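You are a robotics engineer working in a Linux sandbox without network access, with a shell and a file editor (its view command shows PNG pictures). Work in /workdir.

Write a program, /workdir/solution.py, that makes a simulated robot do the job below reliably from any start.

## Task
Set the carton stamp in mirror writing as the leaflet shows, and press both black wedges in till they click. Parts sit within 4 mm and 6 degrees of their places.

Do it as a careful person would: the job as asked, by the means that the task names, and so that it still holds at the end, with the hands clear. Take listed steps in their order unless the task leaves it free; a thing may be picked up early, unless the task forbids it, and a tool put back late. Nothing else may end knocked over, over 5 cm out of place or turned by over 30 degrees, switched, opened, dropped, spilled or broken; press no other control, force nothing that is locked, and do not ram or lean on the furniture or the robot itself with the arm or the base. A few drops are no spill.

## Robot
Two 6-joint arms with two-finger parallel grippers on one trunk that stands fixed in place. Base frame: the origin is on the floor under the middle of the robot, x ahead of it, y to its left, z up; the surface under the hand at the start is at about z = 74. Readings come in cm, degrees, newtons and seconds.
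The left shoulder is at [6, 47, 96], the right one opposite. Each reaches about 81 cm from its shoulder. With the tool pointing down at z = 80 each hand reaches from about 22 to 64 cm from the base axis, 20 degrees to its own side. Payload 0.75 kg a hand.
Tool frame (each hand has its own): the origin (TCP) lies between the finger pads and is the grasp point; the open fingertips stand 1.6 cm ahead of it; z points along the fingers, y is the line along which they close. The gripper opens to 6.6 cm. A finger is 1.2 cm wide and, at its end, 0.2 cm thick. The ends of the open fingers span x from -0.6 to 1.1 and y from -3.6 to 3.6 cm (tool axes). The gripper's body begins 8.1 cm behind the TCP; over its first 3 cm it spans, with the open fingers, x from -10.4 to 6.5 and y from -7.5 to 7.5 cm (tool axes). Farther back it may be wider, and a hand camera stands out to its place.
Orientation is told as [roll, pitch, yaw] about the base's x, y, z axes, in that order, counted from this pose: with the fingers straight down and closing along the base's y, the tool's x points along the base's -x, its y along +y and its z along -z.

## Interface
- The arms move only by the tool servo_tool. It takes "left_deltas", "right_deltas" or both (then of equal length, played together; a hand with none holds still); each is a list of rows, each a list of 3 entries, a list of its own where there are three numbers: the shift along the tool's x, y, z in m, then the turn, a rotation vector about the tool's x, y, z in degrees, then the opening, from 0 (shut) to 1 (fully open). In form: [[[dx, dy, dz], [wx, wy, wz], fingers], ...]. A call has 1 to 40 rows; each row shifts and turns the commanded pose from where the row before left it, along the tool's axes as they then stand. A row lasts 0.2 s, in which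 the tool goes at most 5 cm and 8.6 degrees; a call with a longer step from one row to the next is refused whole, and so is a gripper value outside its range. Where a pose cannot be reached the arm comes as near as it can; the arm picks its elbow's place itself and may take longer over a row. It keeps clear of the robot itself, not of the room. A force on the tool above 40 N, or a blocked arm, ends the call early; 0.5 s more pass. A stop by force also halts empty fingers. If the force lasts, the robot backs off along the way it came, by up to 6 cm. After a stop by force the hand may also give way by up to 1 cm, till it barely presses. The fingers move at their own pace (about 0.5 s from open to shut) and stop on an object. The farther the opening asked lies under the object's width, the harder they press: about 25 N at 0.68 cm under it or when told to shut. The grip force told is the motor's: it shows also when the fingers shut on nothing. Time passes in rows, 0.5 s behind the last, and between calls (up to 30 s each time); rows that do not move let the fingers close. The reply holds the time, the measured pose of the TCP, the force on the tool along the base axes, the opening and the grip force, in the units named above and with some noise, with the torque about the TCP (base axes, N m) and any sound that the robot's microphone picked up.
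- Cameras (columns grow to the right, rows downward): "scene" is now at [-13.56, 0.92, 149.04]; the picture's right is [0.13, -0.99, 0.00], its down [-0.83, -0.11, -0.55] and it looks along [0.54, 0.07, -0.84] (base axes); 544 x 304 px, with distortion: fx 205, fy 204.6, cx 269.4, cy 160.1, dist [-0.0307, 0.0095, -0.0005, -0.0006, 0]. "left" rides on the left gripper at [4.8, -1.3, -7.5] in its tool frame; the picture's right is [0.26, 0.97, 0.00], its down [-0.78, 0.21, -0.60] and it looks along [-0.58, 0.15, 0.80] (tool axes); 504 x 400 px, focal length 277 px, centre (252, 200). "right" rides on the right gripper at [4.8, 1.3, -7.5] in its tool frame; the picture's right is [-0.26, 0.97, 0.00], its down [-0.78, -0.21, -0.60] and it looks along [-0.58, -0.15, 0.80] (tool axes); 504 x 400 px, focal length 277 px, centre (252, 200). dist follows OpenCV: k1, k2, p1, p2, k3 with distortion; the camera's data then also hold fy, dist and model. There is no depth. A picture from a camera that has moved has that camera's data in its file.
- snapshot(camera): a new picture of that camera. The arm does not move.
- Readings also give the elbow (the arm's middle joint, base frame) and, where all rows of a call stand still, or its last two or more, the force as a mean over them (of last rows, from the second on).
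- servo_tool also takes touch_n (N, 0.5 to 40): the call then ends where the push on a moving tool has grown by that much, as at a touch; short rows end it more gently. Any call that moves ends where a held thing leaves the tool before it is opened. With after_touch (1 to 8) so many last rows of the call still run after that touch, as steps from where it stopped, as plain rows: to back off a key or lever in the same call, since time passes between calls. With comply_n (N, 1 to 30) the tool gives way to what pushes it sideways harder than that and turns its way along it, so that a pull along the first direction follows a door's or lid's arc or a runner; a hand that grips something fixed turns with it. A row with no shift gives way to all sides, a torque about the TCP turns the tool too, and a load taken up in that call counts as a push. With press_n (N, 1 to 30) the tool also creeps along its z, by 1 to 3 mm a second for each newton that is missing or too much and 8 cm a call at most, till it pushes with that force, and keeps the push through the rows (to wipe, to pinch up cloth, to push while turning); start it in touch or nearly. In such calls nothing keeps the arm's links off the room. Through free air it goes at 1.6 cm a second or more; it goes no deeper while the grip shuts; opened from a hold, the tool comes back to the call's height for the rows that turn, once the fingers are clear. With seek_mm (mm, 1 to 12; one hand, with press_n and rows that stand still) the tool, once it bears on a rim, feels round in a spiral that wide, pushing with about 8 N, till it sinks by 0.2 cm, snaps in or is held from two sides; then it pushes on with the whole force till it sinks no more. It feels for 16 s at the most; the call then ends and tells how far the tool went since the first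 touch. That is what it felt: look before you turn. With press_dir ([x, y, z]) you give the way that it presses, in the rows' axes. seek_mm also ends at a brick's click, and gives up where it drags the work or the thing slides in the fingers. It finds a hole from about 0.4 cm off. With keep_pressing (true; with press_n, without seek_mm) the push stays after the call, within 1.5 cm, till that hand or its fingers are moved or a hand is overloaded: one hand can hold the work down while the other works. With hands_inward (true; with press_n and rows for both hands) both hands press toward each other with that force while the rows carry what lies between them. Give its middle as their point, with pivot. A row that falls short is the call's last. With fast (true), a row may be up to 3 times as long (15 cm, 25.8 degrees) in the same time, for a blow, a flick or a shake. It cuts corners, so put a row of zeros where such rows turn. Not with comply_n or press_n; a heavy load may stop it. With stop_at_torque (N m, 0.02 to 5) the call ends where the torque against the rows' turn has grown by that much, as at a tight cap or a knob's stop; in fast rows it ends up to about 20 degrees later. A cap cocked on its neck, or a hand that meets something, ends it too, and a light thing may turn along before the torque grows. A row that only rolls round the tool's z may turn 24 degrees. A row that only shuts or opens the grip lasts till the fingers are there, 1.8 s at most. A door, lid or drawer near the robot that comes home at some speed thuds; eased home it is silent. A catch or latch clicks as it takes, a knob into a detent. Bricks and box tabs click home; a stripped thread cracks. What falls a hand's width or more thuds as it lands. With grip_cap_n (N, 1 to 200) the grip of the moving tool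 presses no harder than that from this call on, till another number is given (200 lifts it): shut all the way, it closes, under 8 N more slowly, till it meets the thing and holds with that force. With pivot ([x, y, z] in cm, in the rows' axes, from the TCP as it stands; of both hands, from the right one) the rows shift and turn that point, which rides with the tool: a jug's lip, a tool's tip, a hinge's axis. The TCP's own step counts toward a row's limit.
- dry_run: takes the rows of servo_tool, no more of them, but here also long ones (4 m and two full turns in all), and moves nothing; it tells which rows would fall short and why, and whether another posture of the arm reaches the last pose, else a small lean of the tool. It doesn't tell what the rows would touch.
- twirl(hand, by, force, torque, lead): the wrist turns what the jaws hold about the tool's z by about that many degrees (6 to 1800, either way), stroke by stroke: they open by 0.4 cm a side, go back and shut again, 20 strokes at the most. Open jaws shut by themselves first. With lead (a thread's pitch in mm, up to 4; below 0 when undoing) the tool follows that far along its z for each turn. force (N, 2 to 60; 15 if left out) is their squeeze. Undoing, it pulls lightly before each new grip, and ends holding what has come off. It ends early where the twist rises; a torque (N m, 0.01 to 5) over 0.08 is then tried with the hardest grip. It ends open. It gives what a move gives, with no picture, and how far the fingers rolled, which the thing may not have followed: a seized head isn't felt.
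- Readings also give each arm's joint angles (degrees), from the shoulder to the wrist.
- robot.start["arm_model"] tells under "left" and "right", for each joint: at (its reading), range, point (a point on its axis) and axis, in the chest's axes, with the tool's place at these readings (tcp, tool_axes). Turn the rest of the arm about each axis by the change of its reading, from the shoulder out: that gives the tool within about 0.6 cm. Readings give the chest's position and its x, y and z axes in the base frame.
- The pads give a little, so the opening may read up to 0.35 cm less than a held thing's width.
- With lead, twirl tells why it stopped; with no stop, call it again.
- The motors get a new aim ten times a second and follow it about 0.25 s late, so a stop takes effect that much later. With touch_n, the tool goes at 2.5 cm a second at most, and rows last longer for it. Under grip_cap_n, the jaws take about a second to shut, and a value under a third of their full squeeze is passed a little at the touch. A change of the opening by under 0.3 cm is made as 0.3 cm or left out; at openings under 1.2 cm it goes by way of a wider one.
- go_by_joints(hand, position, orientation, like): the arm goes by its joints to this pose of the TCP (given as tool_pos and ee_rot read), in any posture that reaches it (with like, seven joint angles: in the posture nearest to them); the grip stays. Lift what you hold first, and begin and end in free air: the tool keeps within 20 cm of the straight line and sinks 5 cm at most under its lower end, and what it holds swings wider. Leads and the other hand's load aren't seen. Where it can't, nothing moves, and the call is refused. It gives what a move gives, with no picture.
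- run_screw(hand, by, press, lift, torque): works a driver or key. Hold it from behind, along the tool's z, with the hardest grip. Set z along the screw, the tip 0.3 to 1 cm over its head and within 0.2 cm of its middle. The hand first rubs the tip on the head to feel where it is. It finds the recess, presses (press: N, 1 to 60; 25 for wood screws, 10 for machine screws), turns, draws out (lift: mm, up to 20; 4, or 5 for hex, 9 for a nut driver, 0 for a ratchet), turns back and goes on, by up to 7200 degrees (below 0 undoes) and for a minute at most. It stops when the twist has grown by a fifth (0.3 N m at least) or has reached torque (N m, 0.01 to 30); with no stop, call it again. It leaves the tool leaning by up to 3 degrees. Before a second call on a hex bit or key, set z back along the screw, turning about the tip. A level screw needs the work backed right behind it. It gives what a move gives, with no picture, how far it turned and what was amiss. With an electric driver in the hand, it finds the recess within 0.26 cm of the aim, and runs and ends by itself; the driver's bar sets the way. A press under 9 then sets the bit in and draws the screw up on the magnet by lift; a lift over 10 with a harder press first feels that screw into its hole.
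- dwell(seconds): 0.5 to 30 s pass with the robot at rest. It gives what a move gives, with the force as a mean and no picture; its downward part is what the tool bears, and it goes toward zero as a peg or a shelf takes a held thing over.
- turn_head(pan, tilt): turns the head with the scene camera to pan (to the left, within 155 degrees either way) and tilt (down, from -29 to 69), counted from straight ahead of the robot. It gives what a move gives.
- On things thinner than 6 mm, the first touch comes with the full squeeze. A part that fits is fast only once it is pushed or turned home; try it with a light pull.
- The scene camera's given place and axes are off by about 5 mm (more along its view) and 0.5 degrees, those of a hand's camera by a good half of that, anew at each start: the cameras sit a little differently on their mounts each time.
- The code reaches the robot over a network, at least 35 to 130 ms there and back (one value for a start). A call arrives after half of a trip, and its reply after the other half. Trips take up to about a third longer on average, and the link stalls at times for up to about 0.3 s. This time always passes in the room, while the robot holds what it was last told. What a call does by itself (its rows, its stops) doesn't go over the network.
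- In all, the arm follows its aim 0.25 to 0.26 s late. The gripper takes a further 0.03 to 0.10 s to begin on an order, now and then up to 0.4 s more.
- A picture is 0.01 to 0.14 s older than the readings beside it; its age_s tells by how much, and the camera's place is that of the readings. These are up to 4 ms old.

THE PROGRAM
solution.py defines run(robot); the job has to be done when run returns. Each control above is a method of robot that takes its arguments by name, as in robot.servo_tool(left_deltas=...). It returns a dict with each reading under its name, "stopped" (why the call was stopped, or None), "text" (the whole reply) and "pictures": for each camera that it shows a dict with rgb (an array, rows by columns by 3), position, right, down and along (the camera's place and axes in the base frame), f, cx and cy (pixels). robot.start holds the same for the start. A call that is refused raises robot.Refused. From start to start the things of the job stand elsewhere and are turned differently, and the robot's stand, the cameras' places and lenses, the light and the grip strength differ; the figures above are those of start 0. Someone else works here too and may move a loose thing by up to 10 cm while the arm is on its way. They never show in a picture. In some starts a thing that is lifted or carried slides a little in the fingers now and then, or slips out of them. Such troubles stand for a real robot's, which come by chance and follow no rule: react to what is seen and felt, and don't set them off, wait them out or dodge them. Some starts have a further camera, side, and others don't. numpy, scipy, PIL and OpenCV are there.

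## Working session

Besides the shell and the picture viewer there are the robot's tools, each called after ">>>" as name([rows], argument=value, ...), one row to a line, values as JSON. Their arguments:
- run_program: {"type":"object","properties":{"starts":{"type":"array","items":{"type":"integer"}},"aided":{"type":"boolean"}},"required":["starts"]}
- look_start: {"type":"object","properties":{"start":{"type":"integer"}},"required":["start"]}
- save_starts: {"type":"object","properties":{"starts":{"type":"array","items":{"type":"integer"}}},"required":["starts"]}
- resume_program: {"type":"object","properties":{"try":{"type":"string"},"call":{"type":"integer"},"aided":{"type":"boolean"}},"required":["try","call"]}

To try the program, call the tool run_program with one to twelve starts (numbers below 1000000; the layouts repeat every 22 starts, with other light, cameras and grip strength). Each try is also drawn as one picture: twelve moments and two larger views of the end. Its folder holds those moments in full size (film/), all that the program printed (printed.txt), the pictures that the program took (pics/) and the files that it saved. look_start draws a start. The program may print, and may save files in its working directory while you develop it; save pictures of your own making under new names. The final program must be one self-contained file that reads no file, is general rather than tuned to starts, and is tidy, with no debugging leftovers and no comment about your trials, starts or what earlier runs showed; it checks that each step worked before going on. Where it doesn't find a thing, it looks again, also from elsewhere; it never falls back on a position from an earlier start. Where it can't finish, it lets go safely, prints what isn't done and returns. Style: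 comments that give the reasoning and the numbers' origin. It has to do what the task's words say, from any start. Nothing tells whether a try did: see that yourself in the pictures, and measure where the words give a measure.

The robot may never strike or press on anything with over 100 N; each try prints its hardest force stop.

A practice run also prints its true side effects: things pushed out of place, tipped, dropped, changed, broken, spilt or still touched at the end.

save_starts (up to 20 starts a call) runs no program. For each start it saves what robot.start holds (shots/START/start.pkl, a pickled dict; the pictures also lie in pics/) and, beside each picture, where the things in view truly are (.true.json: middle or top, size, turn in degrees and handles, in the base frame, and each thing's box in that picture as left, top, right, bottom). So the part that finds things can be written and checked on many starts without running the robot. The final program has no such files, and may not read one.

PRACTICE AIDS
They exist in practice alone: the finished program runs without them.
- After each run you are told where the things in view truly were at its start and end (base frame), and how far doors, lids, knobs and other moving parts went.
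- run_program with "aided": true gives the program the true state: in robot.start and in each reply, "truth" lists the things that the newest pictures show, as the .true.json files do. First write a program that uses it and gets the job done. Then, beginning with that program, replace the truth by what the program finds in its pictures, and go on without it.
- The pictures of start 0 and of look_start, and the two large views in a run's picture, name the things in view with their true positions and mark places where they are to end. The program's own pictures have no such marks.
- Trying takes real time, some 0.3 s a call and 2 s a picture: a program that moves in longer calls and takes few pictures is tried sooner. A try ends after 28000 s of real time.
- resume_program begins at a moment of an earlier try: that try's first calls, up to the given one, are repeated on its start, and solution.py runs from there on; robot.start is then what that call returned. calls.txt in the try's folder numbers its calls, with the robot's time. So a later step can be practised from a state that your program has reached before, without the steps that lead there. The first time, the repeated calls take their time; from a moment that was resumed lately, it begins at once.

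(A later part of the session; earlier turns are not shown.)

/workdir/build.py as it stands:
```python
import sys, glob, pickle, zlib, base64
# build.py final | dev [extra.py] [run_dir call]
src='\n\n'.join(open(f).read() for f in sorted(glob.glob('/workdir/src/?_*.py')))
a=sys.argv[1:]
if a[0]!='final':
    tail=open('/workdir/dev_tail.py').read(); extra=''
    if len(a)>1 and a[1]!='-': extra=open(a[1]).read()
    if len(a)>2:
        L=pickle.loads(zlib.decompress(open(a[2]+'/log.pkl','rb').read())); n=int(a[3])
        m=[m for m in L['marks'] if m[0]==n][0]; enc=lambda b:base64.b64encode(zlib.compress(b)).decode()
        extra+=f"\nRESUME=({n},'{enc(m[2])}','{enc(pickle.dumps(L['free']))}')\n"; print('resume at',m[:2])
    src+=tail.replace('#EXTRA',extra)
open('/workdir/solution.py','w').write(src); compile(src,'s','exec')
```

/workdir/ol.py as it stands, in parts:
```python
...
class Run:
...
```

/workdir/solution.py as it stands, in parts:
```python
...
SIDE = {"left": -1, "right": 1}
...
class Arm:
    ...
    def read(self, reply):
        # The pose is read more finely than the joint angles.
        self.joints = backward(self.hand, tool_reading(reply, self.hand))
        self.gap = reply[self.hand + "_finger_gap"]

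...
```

>>> run_program(starts=[20,21,11000,22002,33004,44006,55008,66010,77012,88014,99015,110017])

```text
start 20: the program ran to its end; ended at 869 s after 425 calls; force stops 0; side effects: none; picture: runs/032_start20/film.png
truly, at the start (base frame, cm): letter f block middle [56.7, 26.9, 75.2], turned -172.0 degrees; letter r block middle [58.9, 19.6, 75.2], turned 152.0 degrees; letter a block middle [54.4, -43.5, 75.2], turned -78.0 degrees; letter g block middle [50.0, -30.9, 75.2], turned 106.0 degrees; letter i block middle [35.7, 18.1, 75.2], turned -6.0 degrees; letter l block middle [48.0, 31.5, 75.2], turned -144.0 degrees; letter e block middle [58.5, -34.0, 75.2], turned 112.0 degrees; arrow block middle [42.0, 27.1, 75.2], turned -113.0 degrees; letter g block middle [46.9, 17.0, 75.2], turned -55.0 degrees; letter l block middle [36.5, 11.7, 75.2], turned 56.0 degrees; letter a block middle [32.2, -5.2, 75.2], turned -149.0 degrees; letter s block middle [65.2, -13.8, 75.2], turned -26.0 degrees; letter s block middle [57.3, -25.3, 75.2], turned -87.0 degrees; goblet block middle [41.5, -13.9, 75.2], turned 58.0 degrees; locking wedge middle [35.0, -22.4, 75.1], turned 159.0 degrees; locking wedge middle [43.2, -24.1, 75.1], turned 94.0 degrees
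truly, at the end (base frame, cm): letter f block middle [57.3, -13.8, 76.6], turned -90.0 degrees; letter r block middle [57.3, -11.2, 76.6], turned -90.0 degrees; letter a block middle [57.3, -8.2, 76.6], turned -90.0 degrees; letter g block middle [50.7, -11.7, 76.6], turned -90.0 degrees; letter i block middle [57.3, -2.9, 76.6], turned 90.0 degrees; letter l block middle [57.3, -1.1, 76.6], turned -90.0 degrees; letter e block middle [57.3, 1.3, 76.6], turned -90.0 degrees; arrow block middle [50.7, -14.1, 76.6], turned -90.0 degrees; letter g block middle [57.3, -5.1, 76.6], turned -90.0 degrees; letter l block middle [50.7, -9.1, 76.6], turned -90.0 degrees; letter a block middle [50.7, -6.4, 76.6], turned -90.0 degrees; letter s block middle [50.7, -0.7, 76.6], turned -90.0 degrees; letter s block middle [50.7, -3.4, 76.6], turned 90.0 degrees; goblet block middle [50.7, 1.7, 76.6], turned -89.0 degrees; locking wedge middle [50.7, 3.9, 77.0], turned 90.0 degrees; locking wedge middle [57.3, 3.9, 77.0], turned -89.0 degrees
Both rows are set and locked.

start 21: the program ran to its end; ended at 1076 s after 499 calls; force stops 0; side effects: none; picture: runs/032_start21/film.png
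truly, at the start (base frame, cm): letter f block middle [36.8, 7.2, 75.2], turned 1.0 degrees; letter r block middle [49.5, 14.0, 75.2], turned 79.0 degrees; letter a block middle [47.5, -34.1, 75.2], turned 7.0 degrees; letter g block middle [41.4, -21.8, 75.2], turned 149.0 degrees; letter i block middle [43.4, -6.7, 75.2], turned 70.0 degrees; letter l block middle [47.6, 27.2, 75.2], turned 140.0 degrees; letter e block middle [68.3, -26.4, 75.2], turned 144.0 degrees; arrow block middle [27.0, 20.5, 75.2], turned 87.0 degrees; letter g block middle [41.0, -0.6, 75.2], turned 24.0 degrees; letter l block middle [60.8, 26.9, 75.2], turned 3.0 degrees; letter a block middle [34.6, -27.5, 75.2], turned 93.0 degrees; letter s block middle [68.6, 9.8, 75.2], turned 8.0 degrees; letter s block middle [43.9, -48.6, 75.2], turned -129.0 degrees; goblet block middle [66.6, -6.2, 75.2], turned -79.0 degrees; locking wedge middle [46.8, -41.0, 75.1], turned 21.0 degrees; locking wedge middle [69.6, -42.6, 75.1], turned -178.0 degrees
truly, at the end (base frame, cm): letter f block middle [57.3, -13.8, 76.6], turned -90.0 degrees; letter r block middle [57.3, -11.2, 76.6], turned -90.0 degrees; letter a block middle [50.7, -6.4, 76.6], turned -90.0 degrees; letter g block middle [57.3, -5.1, 76.6], turned -90.0 degrees; letter i block middle [57.3, -2.9, 76.6], turned 90.0 degrees; letter l block middle [57.3, -1.1, 76.6], turned -90.0 degrees; letter e block middle [57.3, 1.3, 76.6], turned -90.0 degrees; arrow block middle [50.7, -14.1, 76.6], turned -90.0 degrees; letter g block middle [50.7, -11.7, 76.6], turned -90.0 degrees; letter l block middle [50.7, -9.1, 76.6], turned -90.0 degrees; letter a block middle [57.3, -8.2, 76.6], turned -90.0 degrees; letter s block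 middle [50.7, -0.7, 76.6], turned 90.0 degrees; letter s block middle [50.7, -3.4, 76.6], turned 90.0 degrees; goblet block middle [50.7, 1.6, 76.6], turned -90.0 degrees; locking wedge middle [57.3, 3.9, 77.0], turned 90.0 degrees; locking wedge middle [50.7, 3.9, 77.0], turned 90.0 degrees
Both rows are set and locked.

start 11000: the program ran to its end; ended at 862 s after 419 calls; force stops 1, the hardest at 40 N; side effects: none; picture: runs/032_start11000/film.png
truly, at the start (base frame, cm): letter f block middle [37.9, 18.8, 75.2], turned -40.0 degrees; letter r block middle [27.4, 37.2, 75.2], turned 102.0 degrees; letter a block middle [43.4, 3.6, 75.2], turned -180.0 degrees; letter g block middle [45.2, -33.3, 75.2], turned -13.0 degrees; letter i block middle [33.8, 6.0, 75.2], turned -177.0 degrees; letter l block middle [44.0, 45.7, 75.2], turned 19.0 degrees; letter e block middle [38.3, -2.3, 75.2], turned 12.0 degrees; arrow block middle [43.5, 35.6, 75.2], turned 158.0 degrees; letter g block middle [49.4, 24.7, 75.2], turned -98.0 degrees; letter l block middle [34.4, 27.8, 75.2], turned -81.0 degrees; letter a block middle [65.4, 16.3, 75.2], turned 65.0 degrees; letter s block middle [66.2, 23.4, 75.2], turned 23.0 degrees; letter s block middle [39.4, -9.2, 75.2], turned -167.0 degrees; goblet block middle [57.5, -20.9, 75.2], turned 162.0 degrees; locking wedge middle [54.0, -32.8, 75.1], turned -161.0 degrees; locking wedge middle [29.9, -11.4, 75.1], turned -36.0 degrees
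truly, at the end (base frame, cm): letter f block middle [57.3, -3.8, 76.6], turned -90.0 degrees; letter r block middle [57.3, -1.2, 76.6], turned -90.0 degrees; letter a block middle [57.3, 1.8, 76.6], turned -90.0 degrees; letter g block middle [50.7, -1.7, 76.6], turned -90.0 degrees; letter i block middle [57.3, 7.1, 76.6], turned -90.0 degrees; letter l block middle [57.3, 8.9, 76.6], turned -90.0 degrees; letter e block middle [57.3, 11.3, 76.6], turned -90.0 degrees; arrow block middle [50.7, -4.1, 76.6], turned -90.0 degrees; letter g block middle [57.3, 4.9, 76.6], turned -90.0 degrees; letter l block middle [50.7, 0.9, 76.6], turned -90.0 degrees; letter a block middle [50.7, 3.6, 76.6], turned -90.0 degrees; letter s block middle [50.7, 6.6, 76.6], turned 90.0 degrees; letter s block middle [50.7, 9.3, 76.6], turned -90.0 degrees; goblet block middle [50.7, 11.6, 76.6], turned -90.0 degrees; locking wedge middle [50.7, 13.9, 77.0], turned 90.0 degrees; locking wedge middle [57.3, 13.9, 77.0], turned 90.0 degrees
Both rows are set and locked.

start 22002: the program ran to its end; ended at 871 s after 420 calls; force stops 0; side effects: none; picture: runs/032_start22002/film.png
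truly, at the start (base frame, cm): letter f block middle [43.3, 32.1, 75.2], turned 167.0 degrees; letter r block middle [48.4, 50.8, 75.2], turned -178.0 degrees; letter a block middle [51.8, -18.2, 75.2], turned 99.0 degrees; letter g block middle [41.4, -34.8, 75.2], turned 30.0 degrees; letter i block middle [66.4, 17.7, 75.2], turned -39.0 degrees; letter l block middle [37.4, 32.0, 75.2], turned -134.0 degrees; letter e block middle [36.4, -22.1, 75.2], turned -177.0 degrees; arrow block middle [49.5, 39.5, 75.2], turned -28.0 degrees; letter g block middle [52.7, 26.1, 75.2], turned 103.0 degrees; letter l block middle [66.0, 34.3, 75.2], turned -153.0 degrees; letter a block middle [40.5, -5.4, 75.2], turned -162.0 degrees; letter s block middle [43.1, 20.4, 75.2], turned 176.0 degrees; letter s block middle [27.2, -24.1, 75.2], turned -162.0 degrees; goblet block middle [61.8, -11.5, 75.2], turned 37.0 degrees; locking wedge middle [31.5, -4.7, 75.1], turned 164.0 degrees; locking wedge middle [64.8, -29.7, 75.1], turned -46.0 degrees
truly, at the end (base frame, cm): letter f block middle [57.3, -3.8, 76.6], turned -90.0 degrees; letter r block middle [57.3, -1.2, 76.6], turned -90.0 degrees; letter a block middle [50.7, 3.6, 76.6], turned -90.0 degrees; letter g block middle [50.7, -1.7, 76.6], turned -90.0 degrees; letter i block middle [57.3, 7.1, 76.6], turned 90.0 degrees; letter l block middle [50.7, 0.9, 76.6], turned -90.0 degrees; letter e block middle [57.3, 11.3, 76.6], turned -90.0 degrees; arrow block middle [50.7, -4.1, 76.6], turned -90.0 degrees; letter g block middle [57.3, 4.9, 76.6], turned -90.0 degrees; letter l block middle [57.3, 8.9, 76.6], turned -90.0 degrees; letter a block middle [57.3, 1.8, 76.6], turned -90.0 degrees; letter s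 block middle [50.7, 6.6, 76.6], turned 90.0 degrees; letter s block middle [50.7, 9.3, 76.6], turned -90.0 degrees; goblet block middle [50.7, 11.6, 76.6], turned -90.0 degrees; locking wedge middle [57.3, 13.9, 77.0], turned 90.0 degrees; locking wedge middle [50.7, 13.9, 77.0], turned 90.0 degrees
Both rows are set and locked.

start 33004: the program ran to its end; ended at 915 s after 434 calls; force stops 0; side effects: none; picture: runs/032_start33004/film.png
truly, at the start (base frame, cm): letter f block middle [67.2, 34.6, 75.2], turned -105.0 degrees; letter r block middle [50.3, 29.0, 75.2], turned -165.0 degrees; letter a block middle [67.2, -10.6, 75.2], turned -169.0 degrees; letter g block middle [40.6, -30.3, 75.2], turned -63.0 degrees; letter i block middle [37.8, 45.0, 75.2], turned 46.0 degrees; letter l block middle [31.3, 17.6, 75.2], turned -11.0 degrees; letter e block middle [41.8, -7.1, 75.2], turned 165.0 degrees; arrow block middle [40.5, 10.4, 75.2], turned -37.0 degrees; letter g block middle [28.6, 27.8, 75.2], turned -60.0 degrees; letter l block middle [47.8, 22.9, 75.2], turned 113.0 degrees; letter a block middle [52.8, -12.1, 75.2], turned -23.0 degrees; letter s block middle [54.8, 35.8, 75.2], turned 166.0 degrees; letter s block middle [65.7, -20.8, 75.2], turned 180.0 degrees; goblet block middle [58.6, -31.6, 75.2], turned -50.0 degrees; locking wedge middle [32.0, 2.2, 75.1], turned 49.0 degrees; locking wedge middle [45.6, -13.3, 75.1], turned -166.0 degrees
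truly, at the end (base frame, cm): letter f block middle [57.3, -3.8, 76.6], turned -90.0 degrees; letter r block middle [57.3, -1.2, 76.6], turned -90.0 degrees; letter a block middle [50.7, 3.6, 76.6], turned -90.0 degrees; letter g block middle [50.7, -1.7, 76.6], turned -90.0 degrees; letter i block middle [57.3, 7.1, 76.6], turned -90.0 degrees; letter l block middle [50.7, 0.9, 76.6], turned -90.0 degrees; letter e block middle [57.3, 11.3, 76.6], turned -90.0 degrees; arrow block middle [50.7, -4.1, 76.6], turned -90.0 degrees; letter g block middle [57.3, 4.9, 76.6], turned -90.0 degrees; letter l block middle [57.3, 8.9, 76.6], turned -90.0 degrees; letter a block middle [57.3, 1.8, 76.6], turned -90.0 degrees; letter s block middle [50.7, 6.6, 76.6], turned 90.0 degrees; letter s block middle [50.7, 9.3, 76.6], turned 90.0 degrees; goblet block middle [50.7, 11.6, 76.6], turned -90.0 degrees; locking wedge middle [57.3, 13.9, 77.0], turned 91.0 degrees; locking wedge middle [50.7, 13.9, 77.0], turned 89.0 degrees
Both rows are set and locked.

start 44006: the program ran to its end; ended at 854 s after 424 calls; force stops 0; side effects: none; picture: runs/032_start44006/film.png
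truly, at the start (base frame, cm): letter f block middle [57.8, 25.6, 75.2], turned 175.0 degrees; letter r block middle [46.0, 12.1, 75.2], turned 6.0 degrees; letter a block middle [46.1, -24.5, 75.2], turned 6.0 degrees; letter g block middle [50.9, -30.5, 75.2], turned -98.0 degrees; letter i block middle [31.7, 2.8, 75.2], turned 39.0 degrees; letter l block middle [23.4, 18.9, 75.2], turned 30.0 degrees; letter e block middle [38.6, -9.9, 75.2], turned -108.0 degrees; arrow block middle [68.4, 25.2, 75.2], turned 160.0 degrees; letter g block middle [53.8, 17.9, 75.2], turned 123.0 degrees; letter l block middle [43.5, 26.8, 75.2], turned -101.0 degrees; letter a block middle [38.0, -22.2, 75.2], turned 148.0 degrees; letter s block middle [50.0, 40.0, 75.2], turned 148.0 degrees; letter s block middle [40.2, -0.6, 75.2], turned 111.0 degrees; goblet block middle [26.8, -33.5, 75.2], turned -18.0 degrees; locking wedge middle [58.1, -23.6, 75.1], turned -65.0 degrees; locking wedge middle [29.8, -4.3, 75.1], turned -70.0 degrees
truly, at the end (base frame, cm): letter f block middle [57.3, -13.8, 76.6], turned -90.0 degrees; letter r block middle [57.3, -11.2, 76.6], turned -90.0 degrees; letter a block middle [50.7, -6.4, 76.6], turned -90.0 degrees; letter g block middle [57.3, -5.1, 76.6], turned -90.0 degrees; letter i block middle [57.3, -2.9, 76.6], turned -90.0 degrees; letter l block middle [50.7, -9.1, 76.6], turned -90.0 degrees; letter e block middle [57.3, 1.3, 76.6], turned -90.0 degrees; arrow block middle [50.7, -14.1, 76.6], turned -90.0 degrees; letter g block middle [50.7, -11.7, 76.6], turned -90.0 degrees; letter l block middle [57.3, -1.1, 76.6], turned -90.0 degrees; letter a block middle [57.3, -8.2, 76.6], turned -90.0 degrees; letter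 s block middle [50.7, -3.4, 76.6], turned -90.0 degrees; letter s block middle [50.7, -0.7, 76.6], turned 90.0 degrees; goblet block middle [50.7, 1.6, 76.6], turned -90.0 degrees; locking wedge middle [50.7, 3.9, 77.0], turned 90.0 degrees; locking wedge middle [57.3, 3.9, 77.0], turned 90.0 degrees
Both rows are set and locked.

start 55008: the program ran to its end; ended at 863 s after 416 calls; force stops 0; side effects: none; picture: runs/032_start55008/film.png
truly, at the start (base frame, cm): letter f block middle [50.4, 23.7, 75.2], turned -170.0 degrees; letter r block middle [36.7, 11.6, 75.2], turned -103.0 degrees; letter a block middle [26.5, -26.6, 75.2], turned -77.0 degrees; letter g block middle [54.3, -15.5, 75.2], turned 97.0 degrees; letter i block middle [40.2, 27.4, 75.2], turned -100.0 degrees; letter l block middle [28.5, 26.7, 75.2], turned 167.0 degrees; letter e block middle [61.4, -15.1, 75.2], turned 109.0 degrees; arrow block middle [66.0, 17.6, 75.2], turned -87.0 degrees; letter g block middle [57.0, 35.8, 75.2], turned 147.0 degrees; letter l block middle [50.0, 32.2, 75.2], turned 122.0 degrees; letter a block middle [37.8, -2.6, 75.2], turned -159.0 degrees; letter s block middle [67.3, 8.6, 75.2], turned -165.0 degrees; letter s block middle [50.0, -22.6, 75.2], turned -21.0 degrees; goblet block middle [49.4, -38.9, 75.2], turned -135.0 degrees; locking wedge middle [67.2, -6.9, 75.1], turned 161.0 degrees; locking wedge middle [60.1, -35.7, 75.1], turned 24.0 degrees
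truly, at the end (base frame, cm): letter f block middle [57.3, -3.8, 76.6], turned -90.0 degrees; letter r block middle [57.3, -1.2, 76.6], turned -90.0 degrees; letter a block middle [50.7, 3.6, 76.6], turned -90.0 degrees; letter g block middle [50.7, -1.7, 76.6], turned -90.0 degrees; letter i block middle [57.3, 7.1, 76.6], turned 90.0 degrees; letter l block middle [50.7, 0.9, 76.6], turned -90.0 degrees; letter e block middle [57.3, 11.3, 76.6], turned -90.0 degrees; arrow block middle [50.7, -4.1, 76.6], turned -90.0 degrees; letter g block middle [57.3, 4.9, 76.6], turned -90.0 degrees; letter l block middle [57.3, 8.9, 76.6], turned -90.0 degrees; letter a block middle [57.3, 1.8, 76.6], turned -90.0 degrees; letter s block middle [50.7, 9.3, 76.6], turned -90.0 degrees; letter s block middle [50.7, 6.6, 76.6], turned -90.0 degrees; goblet block middle [50.7, 11.6, 76.6], turned -90.0 degrees; locking wedge middle [50.7, 13.9, 77.0], turned 90.0 degrees; locking wedge middle [57.3, 13.9, 77.0], turned 90.0 degrees
Both rows are set and locked.

start 66010: the program ran to its end; ended at 946 s after 450 calls; force stops 0; side effects: none; picture: runs/032_start66010/film.png
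truly, at the start (base frame, cm): letter f block middle [46.3, 26.8, 75.2], turned -149.0 degrees; letter r block middle [44.3, 12.3, 75.2], turned 63.0 degrees; letter a block middle [42.7, -21.3, 75.2], turned 7.0 degrees; letter g block middle [58.7, -32.1, 75.2], turned 163.0 degrees; letter i block middle [41.4, -9.6, 75.2], turned 154.0 degrees; letter l block middle [65.6, -12.9, 75.2], turned -115.0 degrees; letter e block middle [63.8, -22.2, 75.2], turned 104.0 degrees; arrow block middle [37.7, 16.4, 75.2], turned -167.0 degrees; letter g block middle [65.9, 11.7, 75.2], turned -133.0 degrees; letter l block middle [51.9, 30.4, 75.2], turned 2.0 degrees; letter a block middle [74.5, -23.6, 75.2], turned 36.0 degrees; letter s block middle [38.1, 34.5, 75.2], turned 133.0 degrees; letter s block middle [35.9, -29.5, 75.2], turned -106.0 degrees; goblet block middle [26.7, -27.6, 75.2], turned -127.0 degrees; locking wedge middle [55.0, -21.6, 75.1], turned -126.0 degrees; locking wedge middle [43.7, -27.9, 75.1], turned 113.0 degrees
truly, at the end (base frame, cm): letter f block middle [57.3, -13.8, 76.6], turned -90.0 degrees; letter r block middle [57.3, -11.2, 76.6], turned -90.0 degrees; letter a block middle [57.3, -8.2, 76.6], turned -90.0 degrees; letter g block middle [50.7, -11.7, 76.6], turned -90.0 degrees; letter i block middle [57.3, -2.9, 76.6], turned 90.0 degrees; letter l block middle [50.7, -9.1, 76.6], turned -90.0 degrees; letter e block middle [57.3, 1.3, 76.6], turned -90.0 degrees; arrow block middle [50.7, -14.1, 76.6], turned -90.0 degrees; letter g block middle [57.3, -5.1, 76.6], turned -90.0 degrees; letter l block middle [57.3, -1.1, 76.6], turned -90.0 degrees; letter a block middle [50.7, -6.4, 76.6], turned -90.0 degrees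; letter s block middle [50.7, -3.4, 76.6], turned -90.0 degrees; letter s block middle [50.7, -0.7, 76.6], turned 90.0 degrees; goblet block middle [50.7, 1.6, 76.6], turned -90.0 degrees; locking wedge middle [50.7, 3.9, 77.0], turned 91.0 degrees; locking wedge middle [57.3, 3.9, 77.0], turned -89.0 degrees
Both rows are set and locked.

start 77012: the program ran to its end; ended at 846 s after 403 calls; force stops 0; side effects: none; picture: runs/032_start77012/film.png
truly, at the start (base frame, cm): letter f block middle [57.2, 36.1, 75.2], turned 88.0 degrees; letter r block middle [43.0, 21.0, 75.2], turned -92.0 degrees; letter a block middle [36.4, -25.9, 75.2], turned -120.0 degrees; letter g block middle [47.1, -41.2, 75.2], turned 39.0 degrees; letter i block middle [50.7, 25.5, 75.2], turned -150.0 degrees; letter l block middle [57.3, 27.1, 75.2], turned -73.0 degrees; letter e block middle [39.8, -18.9, 75.2], turned 160.0 degrees; arrow block middle [38.9, 3.3, 75.2], turned -132.0 degrees; letter g block middle [43.9, 38.9, 75.2], turned 141.0 degrees; letter l block middle [34.8, 20.2, 75.2], turned -152.0 degrees; letter a block middle [41.6, -4.1, 75.2], turned 56.0 degrees; letter s block middle [35.8, 9.8, 75.2], turned 88.0 degrees; letter s block middle [56.1, -34.8, 75.2], turned 70.0 degrees; goblet block middle [55.6, -22.4, 75.2], turned 151.0 degrees; locking wedge middle [37.7, -10.4, 75.1], turned 94.0 degrees; locking wedge middle [67.0, 16.1, 75.1], turned -2.0 degrees
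truly, at the end (base frame, cm): letter f block middle [57.3, -3.8, 76.6], turned -90.0 degrees; letter r block middle [57.3, -1.2, 76.6], turned -90.0 degrees; letter a block middle [57.3, 1.8, 76.6], turned -90.0 degrees; letter g block middle [50.7, -1.7, 76.6], turned -90.0 degrees; letter i block middle [57.3, 7.1, 76.6], turned -90.0 degrees; letter l block middle [57.3, 8.9, 76.6], turned -90.0 degrees; letter e block middle [57.3, 11.3, 76.6], turned -90.0 degrees; arrow block middle [50.7, -4.1, 76.6], turned -90.0 degrees; letter g block middle [57.3, 4.9, 76.6], turned -90.0 degrees; letter l block middle [50.7, 0.9, 76.6], turned -90.0 degrees; letter a block middle [50.7, 3.6, 76.6], turned -90.0 degrees; letter s block middle [50.7, 6.6, 76.6], turned -90.0 degrees; letter s block middle [50.7, 9.3, 76.6], turned -90.0 degrees; goblet block middle [50.7, 11.6, 76.6], turned -90.0 degrees; locking wedge middle [50.7, 13.9, 77.0], turned 90.0 degrees; locking wedge middle [57.3, 13.9, 77.0], turned 90.0 degrees
Both rows are set and locked.

start 88014: the program ran to its end; ended at 898 s after 431 calls; force stops 0; side effects: none; picture: runs/032_start88014/film.png
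truly, at the start (base frame, cm): letter f block middle [46.4, 35.6, 75.2], turned -127.0 degrees; letter r block middle [59.1, 21.1, 75.2], turned -94.0 degrees; letter a block middle [29.9, -27.0, 75.2], turned -125.0 degrees; letter g block middle [39.1, -27.4, 75.2], turned -66.0 degrees; letter i block middle [70.3, 28.7, 75.2], turned 94.0 degrees; letter l block middle [37.3, 11.5, 75.2], turned 42.0 degrees; letter e block middle [45.0, -40.1, 75.2], turned 44.0 degrees; arrow block middle [34.1, -5.7, 75.2], turned 60.0 degrees; letter g block middle [53.1, 14.0, 75.2], turned -153.0 degrees; letter l block middle [39.7, 32.0, 75.2], turned -1.0 degrees; letter a block middle [43.2, 0.0, 75.2], turned 6.0 degrees; letter s block middle [65.8, 23.0, 75.2], turned 8.0 degrees; letter s block middle [68.2, -16.1, 75.2], turned -135.0 degrees; goblet block middle [37.5, -48.8, 75.2], turned 10.0 degrees; locking wedge middle [54.7, -35.0, 75.1], turned 141.0 degrees; locking wedge middle [58.9, -43.3, 75.1], turned -100.0 degrees
truly, at the end (base frame, cm): letter f block middle [57.3, -13.8, 76.6], turned -89.0 degrees; letter r block middle [57.3, -11.2, 76.6], turned -89.0 degrees; letter a block middle [50.7, -6.3, 76.6], turned -90.0 degrees; letter g block middle [50.7, -11.7, 76.6], turned -90.0 degrees; letter i block middle [57.3, -2.9, 76.6], turned 91.0 degrees; letter l block middle [50.7, -9.1, 76.6], turned -90.0 degrees; letter e block middle [57.3, 1.4, 76.6], turned -90.0 degrees; arrow block middle [50.7, -14.1, 76.6], turned -90.0 degrees; letter g block middle [57.3, -5.1, 76.6], turned -89.0 degrees; letter l block middle [57.3, -1.1, 76.6], turned -89.0 degrees; letter a block middle [57.3, -8.2, 76.6], turned -89.0 degrees; letter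 s block middle [50.7, -3.4, 76.6], turned -90.0 degrees; letter s block middle [50.7, -0.7, 76.6], turned 90.0 degrees; goblet block middle [50.7, 1.7, 76.6], turned -90.0 degrees; locking wedge middle [57.3, 3.9, 77.0], turned 89.0 degrees; locking wedge middle [50.7, 3.9, 77.0], turned 90.0 degrees
Both rows are set and locked.

start 99015: the program ran to its end; ended at 1005 s after 479 calls; force stops 0; side effects: none; picture: runs/032_start99015/film.png
truly, at the start (base frame, cm): letter f block middle [54.1, 27.7, 75.2], turned 30.0 degrees; letter r block middle [38.7, 9.9, 75.2], turned 179.0 degrees; letter a block middle [64.0, -38.4, 75.2], turned -162.0 degrees; letter g block middle [42.0, -29.8, 75.2], turned 0.0 degrees; letter i block middle [67.1, 7.5, 75.2], turned 72.0 degrees; letter l block middle [40.9, 1.8, 75.2], turned -1.0 degrees; letter e block middle [32.8, -38.4, 75.2], turned -80.0 degrees; arrow block middle [46.0, 12.1, 75.2], turned 80.0 degrees; letter g block middle [38.6, -16.8, 75.2], turned -120.0 degrees; letter l block middle [53.7, 18.3, 75.2], turned 93.0 degrees; letter a block middle [51.1, -45.4, 75.2], turned -45.0 degrees; letter s block middle [68.4, -10.5, 75.2], turned -135.0 degrees; letter s block middle [44.2, -23.5, 75.2], turned -78.0 degrees; goblet block middle [67.8, -17.9, 75.2], turned -36.0 degrees; locking wedge middle [59.8, -24.6, 75.1], turned -50.0 degrees; locking wedge middle [32.1, -2.7, 75.1], turned 83.0 degrees
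truly, at the end (base frame, cm): letter f block middle [57.3, -13.8, 76.6], turned -90.0 degrees; letter r block middle [57.3, -11.2, 76.6], turned -90.0 degrees; letter a block middle [50.7, -6.4, 76.6], turned -90.0 degrees; letter g block middle [50.7, -11.7, 76.6], turned -90.0 degrees; letter i block middle [57.3, -2.9, 76.6], turned 90.0 degrees; letter l block middle [57.3, -1.1, 76.6], turned -90.0 degrees; letter e block middle [57.3, 1.3, 76.6], turned -90.0 degrees; arrow block middle [50.7, -14.1, 76.6], turned -90.0 degrees; letter g block middle [57.3, -5.1, 76.6], turned -90.0 degrees; letter l block middle [50.7, -9.1, 76.6], turned -90.0 degrees; letter a block middle [57.3, -8.2, 76.6], turned -90.0 degrees; letter s block middle [50.7, -0.7, 76.6], turned 90.0 degrees; letter s block middle [50.7, -3.4, 76.6], turned -90.0 degrees; goblet block middle [50.7, 1.6, 76.6], turned -90.0 degrees; locking wedge middle [50.7, 3.9, 77.0], turned 90.0 degrees; locking wedge middle [57.3, 3.9, 77.0], turned 91.0 degrees
Both rows are set and locked.

start 110017: the program ran to its end; ended at 964 s after 446 calls; force stops 0; side effects: none; picture: runs/032_start110017/film.png
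truly, at the start (base frame, cm): letter f block middle [54.9, 27.7, 75.2], turned 180.0 degrees; letter r block middle [44.2, 13.0, 75.2], turned -149.0 degrees; letter a block middle [24.5, -29.3, 75.2], turned -17.0 degrees; letter g block middle [41.9, -19.9, 75.2], turned 127.0 degrees; letter i block middle [36.4, 14.8, 75.2], turned -34.0 degrees; letter l block middle [56.9, 11.7, 75.2], turned -13.0 degrees; letter e block middle [51.9, -22.0, 75.2], turned 169.0 degrees; arrow block middle [56.8, 42.8, 75.2], turned 70.0 degrees; letter g block middle [60.9, 23.2, 75.2], turned 164.0 degrees; letter l block middle [38.7, -3.2, 75.2], turned 21.0 degrees; letter a block middle [75.5, -24.5, 75.2], turned -178.0 degrees; letter s block middle [47.1, 23.2, 75.2], turned -69.0 degrees; letter s block middle [62.6, -31.9, 75.2], turned 15.0 degrees; goblet block middle [53.2, -29.1, 75.2], turned -168.0 degrees; locking wedge middle [42.4, -34.5, 75.1], turned 72.0 degrees; locking wedge middle [41.0, 5.9, 75.1], turned -71.0 degrees
truly, at the end (base frame, cm): letter f block middle [57.3, -13.8, 76.6], turned -90.0 degrees; letter r block middle [57.3, -11.2, 76.6], turned -90.0 degrees; letter a block middle [57.3, -8.2, 76.6], turned -90.0 degrees; letter g block middle [57.3, -5.1, 76.6], turned -90.0 degrees; letter i block middle [57.3, -2.9, 76.6], turned 90.0 degrees; letter l block middle [50.7, -9.1, 76.6], turned -90.0 degrees; letter e block middle [57.3, 1.4, 76.6], turned -89.0 degrees; arrow block middle [50.7, -14.1, 76.6], turned -90.0 degrees; letter g block middle [50.7, -11.7, 76.6], turned -90.0 degrees; letter l block middle [57.3, -1.1, 76.6], turned -90.0 degrees; letter a block middle [50.7, -6.4, 76.6], turned -90.0 degrees; letter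 s block middle [50.7, -3.4, 76.6], turned 90.0 degrees; letter s block middle [50.7, -0.7, 76.6], turned 90.0 degrees; goblet block middle [50.7, 1.7, 76.6], turned -90.0 degrees; locking wedge middle [50.7, 3.9, 77.0], turned 90.0 degrees; locking wedge middle [57.3, 3.9, 77.0], turned 90.0 degrees
Both rows are set and locked.
```

```bash
cd /workdir; head -5 runs/032_start11000/calls.txt | cut -c1-250; ls runs/032_start11000 runs/032_start11000/film; for d in runs/032_*; do echo $d $(grep -c -i snap\" $d/calls.txt); grep -n -i -E "stopped|left the|thud|refus" $d/calls.txt | cut -c1-260; done; cat runs/032_start11000/printed.txt
```

```text
1 2.8 s servo_tool
2 5.9 s servo_tool
3 6.0 s snapshot
4 11.1 s servo_tool
5 15.1 s servo_tool
runs/032_start11000:
calls.txt
film
film.png
pics
printed.txt
solution.py

runs/032_start11000/film:
00_0s.png
01_38s.png
02_66s.png
03_105s.png
04_155s.png
05_200s.png
06_283s.png
07_351s.png
08_491s.png
09_684s.png
10_761s.png
11_862s.png
runs/032_start11000 0
runs/032_start110017 0
runs/032_start20 0
runs/032_start21 0
runs/032_start22002 0
runs/032_start33004 0
runs/032_start44006 0
runs/032_start55008 0
runs/032_start66010 0
runs/032_start77012 0
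runs/032_start88014 0
runs/032_start99015 0
Both rows are set and locked.
```

View /workdir/runs/032_start11000/film.png

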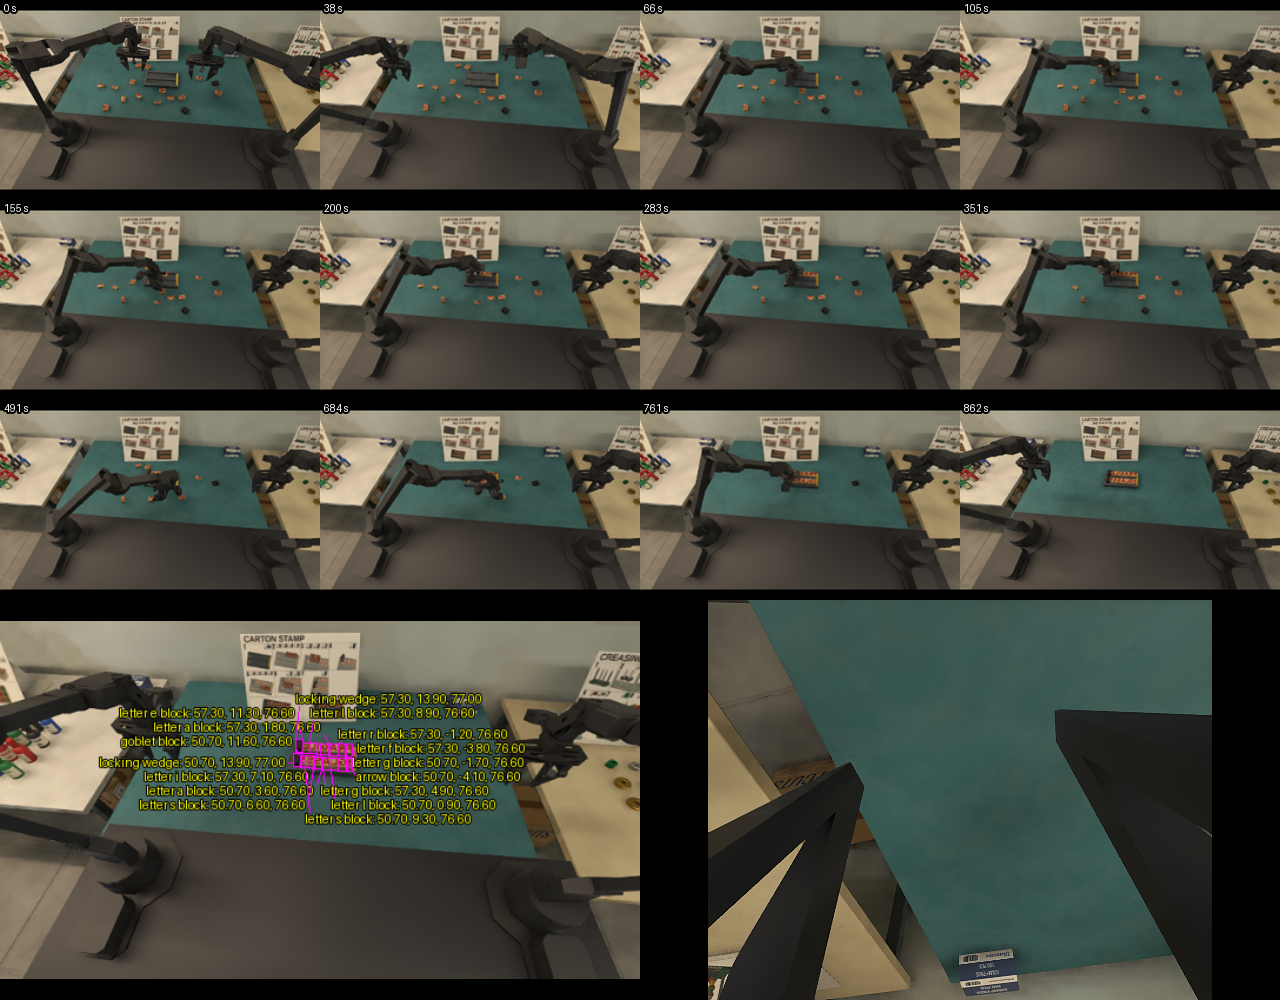

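```bash
cd /workdir && cp solution.py final_032.py && python build.py dev - && ls runs/032_start11000/pics | head -8 && cat runs/032_start11000/pics/$(ls runs/032_start11000/pics | grep json | tail -1)
```

```text
000_left.json
000_left.png
000_right.json
000_right.png
000_scene.json
000_scene.png
004_left.json
004_left.png
{"position": [56.15, 14.64, 94.84], "right": [-0.7909, -0.5774, 0.2026], "down": [-0.611, 0.7635, -0.2089], "along": [-0.034, -0.289, -0.9567], "f": 277.4, "cx": 252.0, "cy": 200.0, "age_s": 0.047}
```

>>> run_program(starts=[11000,21,99015], aided=true)

```text
start 11000: the program ran to its end; ended at 861 s after 417 calls; force stops 0; side effects: none; picture: runs/033_start11000/film.png
truly, at the start (base frame, cm): letter f block middle [37.9, 18.8, 75.2], turned -40.0 degrees; letter r block middle [27.4, 37.2, 75.2], turned 102.0 degrees; letter a block middle [43.4, 3.6, 75.2], turned -180.0 degrees; letter g block middle [45.2, -33.3, 75.2], turned -13.0 degrees; letter i block middle [33.8, 6.0, 75.2], turned -177.0 degrees; letter l block middle [44.0, 45.7, 75.2], turned 19.0 degrees; letter e block middle [38.3, -2.3, 75.2], turned 12.0 degrees; arrow block middle [43.5, 35.6, 75.2], turned 158.0 degrees; letter g block middle [49.4, 24.7, 75.2], turned -98.0 degrees; letter l block middle [34.4, 27.8, 75.2], turned -81.0 degrees; letter a block middle [65.4, 16.3, 75.2], turned 65.0 degrees; letter s block middle [66.2, 23.4, 75.2], turned 23.0 degrees; letter s block middle [39.4, -9.2, 75.2], turned -167.0 degrees; goblet block middle [57.5, -20.9, 75.2], turned 162.0 degrees; locking wedge middle [54.0, -32.8, 75.1], turned -161.0 degrees; locking wedge middle [29.9, -11.4, 75.1], turned -36.0 degrees
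truly, at the end (base frame, cm): letter f block middle [57.3, -3.8, 76.6], turned -90.0 degrees; letter r block middle [57.3, -1.2, 76.6], turned -90.0 degrees; letter a block middle [57.3, 1.8, 76.6], turned -90.0 degrees; letter g block middle [50.7, -1.7, 76.6], turned -90.0 degrees; letter i block middle [57.3, 7.1, 76.6], turned -90.0 degrees; letter l block middle [57.3, 8.9, 76.6], turned -90.0 degrees; letter e block middle [57.3, 11.3, 76.6], turned -90.0 degrees; arrow block middle [50.7, -4.1, 76.6], turned -90.0 degrees; letter g block middle [57.3, 4.9, 76.6], turned -90.0 degrees; letter l block middle [50.7, 0.9, 76.6], turned -90.0 degrees; letter a block middle [50.7, 3.6, 76.6], turned -90.0 degrees; letter s block middle [50.7, 6.6, 76.6], turned 90.0 degrees; letter s block middle [50.7, 9.3, 76.6], turned -90.0 degrees; goblet block middle [50.7, 11.6, 76.6], turned -90.0 degrees; locking wedge middle [50.7, 13.9, 77.0], turned 90.0 degrees; locking wedge middle [57.3, 13.9, 77.0], turned 90.0 degrees
faults 0 []
calls 417 looks 93 t 861.3 cpu 56 MB 373

start 21: the program ran to its end; ended at 1045 s after 493 calls; force stops 0; side effects: none; picture: runs/033_start21/film.png
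truly, at the start (base frame, cm): letter f block middle [36.8, 7.2, 75.2], turned 1.0 degrees; letter r block middle [49.5, 14.0, 75.2], turned 79.0 degrees; letter a block middle [47.5, -34.1, 75.2], turned 7.0 degrees; letter g block middle [41.4, -21.8, 75.2], turned 149.0 degrees; letter i block middle [43.4, -6.7, 75.2], turned 70.0 degrees; letter l block middle [47.6, 27.2, 75.2], turned 140.0 degrees; letter e block middle [68.3, -26.4, 75.2], turned 144.0 degrees; arrow block middle [27.0, 20.5, 75.2], turned 87.0 degrees; letter g block middle [41.0, -0.6, 75.2], turned 24.0 degrees; letter l block middle [60.8, 26.9, 75.2], turned 3.0 degrees; letter a block middle [34.6, -27.5, 75.2], turned 93.0 degrees; letter s block middle [68.6, 9.8, 75.2], turned 8.0 degrees; letter s block middle [43.9, -48.6, 75.2], turned -129.0 degrees; goblet block middle [66.6, -6.2, 75.2], turned -79.0 degrees; locking wedge middle [46.8, -41.0, 75.1], turned 21.0 degrees; locking wedge middle [69.6, -42.6, 75.1], turned -178.0 degrees
truly, at the end (base frame, cm): letter f block middle [57.3, -13.8, 76.6], turned -90.0 degrees; letter r block middle [57.3, -11.2, 76.6], turned -90.0 degrees; letter a block middle [50.7, -6.4, 76.6], turned -90.0 degrees; letter g block middle [57.3, -5.1, 76.6], turned -90.0 degrees; letter i block middle [57.3, -2.9, 76.6], turned 90.0 degrees; letter l block middle [57.3, -1.1, 76.6], turned -90.0 degrees; letter e block middle [57.3, 1.3, 76.6], turned -90.0 degrees; arrow block middle [50.7, -14.1, 76.6], turned -90.0 degrees; letter g block middle [50.7, -11.7, 76.6], turned -90.0 degrees; letter l block middle [50.7, -9.1, 76.6], turned -90.0 degrees; letter a block middle [57.3, -8.2, 76.6], turned -90.0 degrees; letter s block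 middle [50.7, -3.4, 76.6], turned 90.0 degrees; letter s block middle [50.7, -0.7, 76.6], turned 90.0 degrees; goblet block middle [50.7, 1.6, 76.6], turned -90.0 degrees; locking wedge middle [57.3, 3.9, 77.0], turned 90.0 degrees; locking wedge middle [50.7, 3.9, 77.0], turned 91.0 degrees
faults 0 []
calls 493 looks 113 t 1045.1 cpu 64 MB 273

start 99015: the program ran to its end; ended at 1002 s after 483 calls; force stops 0; side effects: none; picture: runs/033_start99015/film.png
truly, at the start (base frame, cm): letter f block middle [54.1, 27.7, 75.2], turned 30.0 degrees; letter r block middle [38.7, 9.9, 75.2], turned 179.0 degrees; letter a block middle [64.0, -38.4, 75.2], turned -162.0 degrees; letter g block middle [42.0, -29.8, 75.2], turned 0.0 degrees; letter i block middle [67.1, 7.5, 75.2], turned 72.0 degrees; letter l block middle [40.9, 1.8, 75.2], turned -1.0 degrees; letter e block middle [32.8, -38.4, 75.2], turned -80.0 degrees; arrow block middle [46.0, 12.1, 75.2], turned 80.0 degrees; letter g block middle [38.6, -16.8, 75.2], turned -120.0 degrees; letter l block middle [53.7, 18.3, 75.2], turned 93.0 degrees; letter a block middle [51.1, -45.4, 75.2], turned -45.0 degrees; letter s block middle [68.4, -10.5, 75.2], turned -135.0 degrees; letter s block middle [44.2, -23.5, 75.2], turned -78.0 degrees; goblet block middle [67.8, -17.9, 75.2], turned -36.0 degrees; locking wedge middle [59.8, -24.6, 75.1], turned -50.0 degrees; locking wedge middle [32.1, -2.7, 75.1], turned 83.0 degrees
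truly, at the end (base frame, cm): letter f block middle [57.3, -13.8, 76.6], turned -90.0 degrees; letter r block middle [57.3, -11.2, 76.6], turned -90.0 degrees; letter a block middle [50.7, -6.4, 76.6], turned -90.0 degrees; letter g block middle [50.7, -11.7, 76.6], turned -90.0 degrees; letter i block middle [57.3, -2.9, 76.6], turned 90.0 degrees; letter l block middle [57.3, -1.1, 76.6], turned -90.0 degrees; letter e block middle [57.3, 1.3, 76.6], turned -90.0 degrees; arrow block middle [50.7, -14.1, 76.6], turned -90.0 degrees; letter g block middle [57.3, -5.1, 76.6], turned -90.0 degrees; letter l block middle [50.7, -9.1, 76.6], turned -90.0 degrees; letter a block middle [57.3, -8.2, 76.6], turned -90.0 degrees; letter s block middle [50.7, -0.7, 76.6], turned 90.0 degrees; letter s block middle [50.7, -3.4, 76.6], turned -90.0 degrees; goblet block middle [50.7, 1.6, 76.6], turned -90.0 degrees; locking wedge middle [50.7, 3.9, 77.0], turned 90.0 degrees; locking wedge middle [57.3, 3.9, 77.0], turned 90.0 degrees
faults 0 []
calls 483 looks 105 t 1001.9 cpu 63 MB 273
```

```bash
cd /workdir && cp final_032.py solution.py && for s in 11000 21 99015; do python lg.py 033_start$s | grep -v -e ORIENT -e " lower " | cut -c1-160; done; python - <<'E'
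def calls(d): return [(int(l.split()[0]),float(l.split()[1]),l.split()[3]) for l in open(d+'/calls.txt') if l.strip()]
def segs(c):
    out=[];n=0;t=0
    for k,tt,name in c:
        if name=='snapshot': out.append((k,k-n-1,round(tt-t,1))); n=k;t=tt
    return out
a=segs(calls('runs/032_start11000')); b=segs(calls('runs/033_start11000'))
print(len(a),len(b))
print([(x,y) for x,y in zip(a,b) if x[1]!=y[1] or abs(x[2]-y[2])>2.5])
E
grep -n -E "WEDGE_HOME|snap" runs/033_start11000/log.txt
python - <<'E'
exec(open('/workdir/ol.py').read())
for d in sorted(glob.glob('runs/03[13]*')):
    R=Run(d); f=[(round(float(np.linalg.norm(c[3][h+'_wrist_force']))),c[0]) for c in R.L['calls'] for h in SIDE if h+'_wrist_force' in c[3]]
    f.sort(reverse=True)
    print(d[5:],[(F,n,[m[1] for m in R.L['marks'] if m[0]<n and m[1]!='advance'][-1]) for F,n in f[:3]])
E
```

```text
033_start11000 loads 2222222222222223
34 FORGET A [43.19 3.77 75.25] <block_home F>
033_start21 loads 21222222322222222
25 askew goblet sk10
30 askew goblet sk10
40 askew S sk22
45 askew S sk20
75 FORGET R [49.34 14.24 75.25] <pick R>
95 UPSET something is in the way <load R>
033_start99015 loads 12222222322222222
3 off S[-1.4 -1.9 0. ] 2.8s <survey >
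8 FORGET G [ 36.9 -17.8 75.25] <survey >
26 UPSET the part does not go into the channel <load F>
231 off wedge*[ 0.1 -1. -0.3] <load wedge> +237
387 askew S sk3
92 93
[((30, 5, 10.2), (27, 2, 3.9)), ((35, 4, 7.2), (34, 6, 13.3)), ((40, 4, 9.9), (36, 1, 5.5)), ((44, 3, 7.7), (38, 1, 6.1)), ((51, 6, 12.9), (44, 5, 13.8)), ((53, 1, 5.6), (48, 3, 5.5)), ((59, 5, 13.1), (55, 6, 13.1)), ((62, 2, 4.1), (57, 1, 4.3)), ((69, 6, 12.9), (62, 4, 11.7)), ((71, 1, 6.4), (67, 4, 9.0)), ((76, 4, 12.6), (72, 4, 9.2)), ((80, 3, 5.6), (77, 4, 9.6)), ((99, 3, 7.8), (95, 2, 4.0)), ((117, 3, 8.0), (115, 5, 11.0)), ((135, 3, 5.5), (132, 2, 3.9)), ((151, 5, 10.4), (147, 4, 8.8)), ((163, 5, 11.1), (158, 4, 10.1)), ((166, 2, 4.3), (162, 3, 7.9)), ((194, 4, 11.4), (191, 5, 12.6)), ((219, 3, 8.1), (215, 2, 4.1)), ((246, 5, 11.2), (243, 6, 13.2)), ((250, 3, 7.9), (246, 2, 4.3)), ((275, 5, 10.8), (270, 4, 12.4)), ((279, 3, 8.0), (273, 2, 4.2)), ((307, 3, 8.2), (300, 2, 4.1)), ((324, 2, 4.2), (319, 4, 13.2)), ((339, 5, 15.2), (333, 4, 13.3)), ((342, 2, 4.4), (337, 3, 8.3)), ((403, 2, 4.0), (397, 1, 2.1)), ((407, 3, 6.2), (400, 2, 4.2)), ((416, 8, 13.9), (404, 3, 5.7)), ((418, 1, 2.7), (414, 9, 14.9))]
111: 196 WEDGE_HOME 0
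114: 203    TEXT heard: snap
228: 402 WEDGE_HOME 1
231: 410    TEXT heard: snap
031_start2002 [(26, 202, 'wedge_home'), (20, 283, 'take'), (20, 201, 'wedge_home')]
031_start2011 [(27, 95, 'load'), (24, 442, 'wedge_home'), (23, 145, 'block_home')]
031_start2012 [(28, 162, 'block_home'), (27, 188, 'load'), (27, 136, 'load')]
031_start2013 [(25, 97, 'block_home'), (22, 280, 'block_home'), (22, 200, 'wedge_home')]
031_start2014 [(24, 23, 'take'), (23, 400, 'wedge_home'), (22, 399, 'wedge_home')]
031_start2015 [(24, 9, 'survey'), (23, 427, 'wedge_home'), (23, 39, 'load')]
031_start2016 [(26, 447, 'wedge_home'), (24, 74, 'block_home'), (23, 320, 'load')]
031_start2017 [(26, 114, 'load'), (25, 9, 'survey'), (23, 466, 'wedge_home')]
031_start2018 [(26, 140, 'pick'), (25, 397, 'wedge_home'), (24, 399, 'wedge_home')]
031_start2019 [(30, 129, 'block_home'), (27, 74, 'load'), (26, 440, 'wedge_home')]
031_start41 [(31, 83, 'block_home'), (29, 198, 'load'), (28, 443, 'wedge_home')]
031_start9 [(30, 445, 'wedge_home'), (28, 222, 'load'), (26, 140, 'load')]
033_start11000 [(27, 284, 'take'), (23, 410, 'wedge_home'), (22, 285, 'take')]
033_start21 [(26, 190, 'load'), (25, 487, 'wedge_home'), (24, 278, 'load')]
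033_start99015 [(26, 25, 'load'), (24, 23, 'take'), (23, 48, 'block_home')]
```

```bash
cd /workdir && python - <<'E'
def calls(d): return [(int(l.split()[0]),float(l.split()[1]),l.split()[3]) for l in open(d+'/calls.txt') if l.strip()]
import glob
for d in ['runs/032_start11000','runs/033_start11000']:
    c=calls(d); print(d,' '.join(f"{k}:{'S' if n=='snapshot' else round(t-c[i-1][1],1)}" for i,(k,t,n) in enumerate(c) if 18<k<46))
for d in sorted(glob.glob('runs/032*')):
    c=calls(d); s='';n=0
    for k,t,name in c:
        if name=='snapshot': s+=str(min(k-n-1,9)); n=k
    print(d[5:].ljust(16),s)
E
python lg.py 033_start11000 18 40; ls runs/032_start11000/pics/*.png | sed -n 8,18p
```

```text
runs/032_start11000 19:S 20:2.5 21:1.0 22:1.8 23:3.5 24:S 25:1.8 26:1.7 27:0.8 28:2.0 29:3.8 30:S 31:2.1 32:1.0 33:1.9 34:2.1 35:S 36:2.6 37:1.5 38:1.8 39:3.9 40:S 41:1.8 42:2.0 43:3.8 44:S 45:1.2
runs/033_start11000 19:S 20:2.4 21:1.0 22:1.9 23:3.4 24:S 25:1.8 26:2.0 27:S 28:1.5 29:1.6 30:2.6 31:3.7 32:1.8 33:2.0 34:S 35:5.4 36:S 37:6.0 38:S 39:2.4 40:1.6 41:1.5 42:1.8 43:6.4 44:S 45:2.0
032_start11000   22111121454436152614361536143614362555261245423843624553614453614443614261526245436214542381
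032_start110017  2211112152614262456262455261426245426245436141239426124444614442621144252614262655262554362556338
032_start20      221111124561536255426142614261446245436214551238436245436143614262454262455362454462451152391
032_start21      2211111121112114543615444443621454262454361526146246245426214542395462454261444362145446245426144426142624542381
032_start22002   221111112142614261426143614452614362455261245423845624553614362454361426245446255536214542381
032_start33004   2211111211121124361536245436144526111114361456152624542384362455261426245436142624542624542624542391
032_start44006   2211112526143627542624543614361426162624551239444261436144426255526141322614362455126214542391
032_start55008   22111112111526153614361426143614462454262454238446245436152624542624542615442624553624542381
032_start66010   221111121111426144436245426141262454261426245426245443842624542625542624542616462554262454262454239
032_start77012   2211111252614262454261436143614362454261142394362454261446144636143624553624543624552391
032_start88014   221111125261546245626152615261426245426214542384442624542616362454261444262454262454262455239
032_start99015   22111111244436143625543624541361114442614442624542614443394262455361444262455262454362454262455262454239
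19 look l F I / 19 TAKE F [37.9 19. 75.3] left w2.4 sk0 cost 0.2 q[ 56. 39. 98. -34. 57. -51.] goal None / 21 grip 2.29 / 22 LOAD 0 / 24 look l F / 26 lower 2 [-0.01 -0.05 0.08] / 27 look l F / 29 BLOCK_HOME 0 / 34 FORGET A [43.19 3.77 75.25] / 34 look l F S E go | 2.4s / 36 ORIENT [ 0.37 -0.23] / 36 look l S G we E I A / 36 PICK R [27. 37.6 75.2] left w2.8 sk0 cost 0.2 q[ 12. 27. 126. 16. 56. 13.] goal None / 38 look l R / 38 TAKE R [27.1 37.3 75.3] left w2.8 sk0 cost 0.2 q[ 13. 27. 125. 16. 56. 14.] goal None
runs/032_start11000/pics/017_right.png
runs/032_start11000/pics/020_right.png
runs/032_start11000/pics/024_left.png
runs/032_start11000/pics/027_left.png
runs/032_start11000/pics/033_left.png
runs/032_start11000/pics/041_left.png
runs/032_start11000/pics/047_left.png
runs/032_start11000/pics/054_left.png
runs/032_start11000/pics/059_left.png
runs/032_start11000/pics/068_left.png
runs/032_start11000/pics/070_left.png
```

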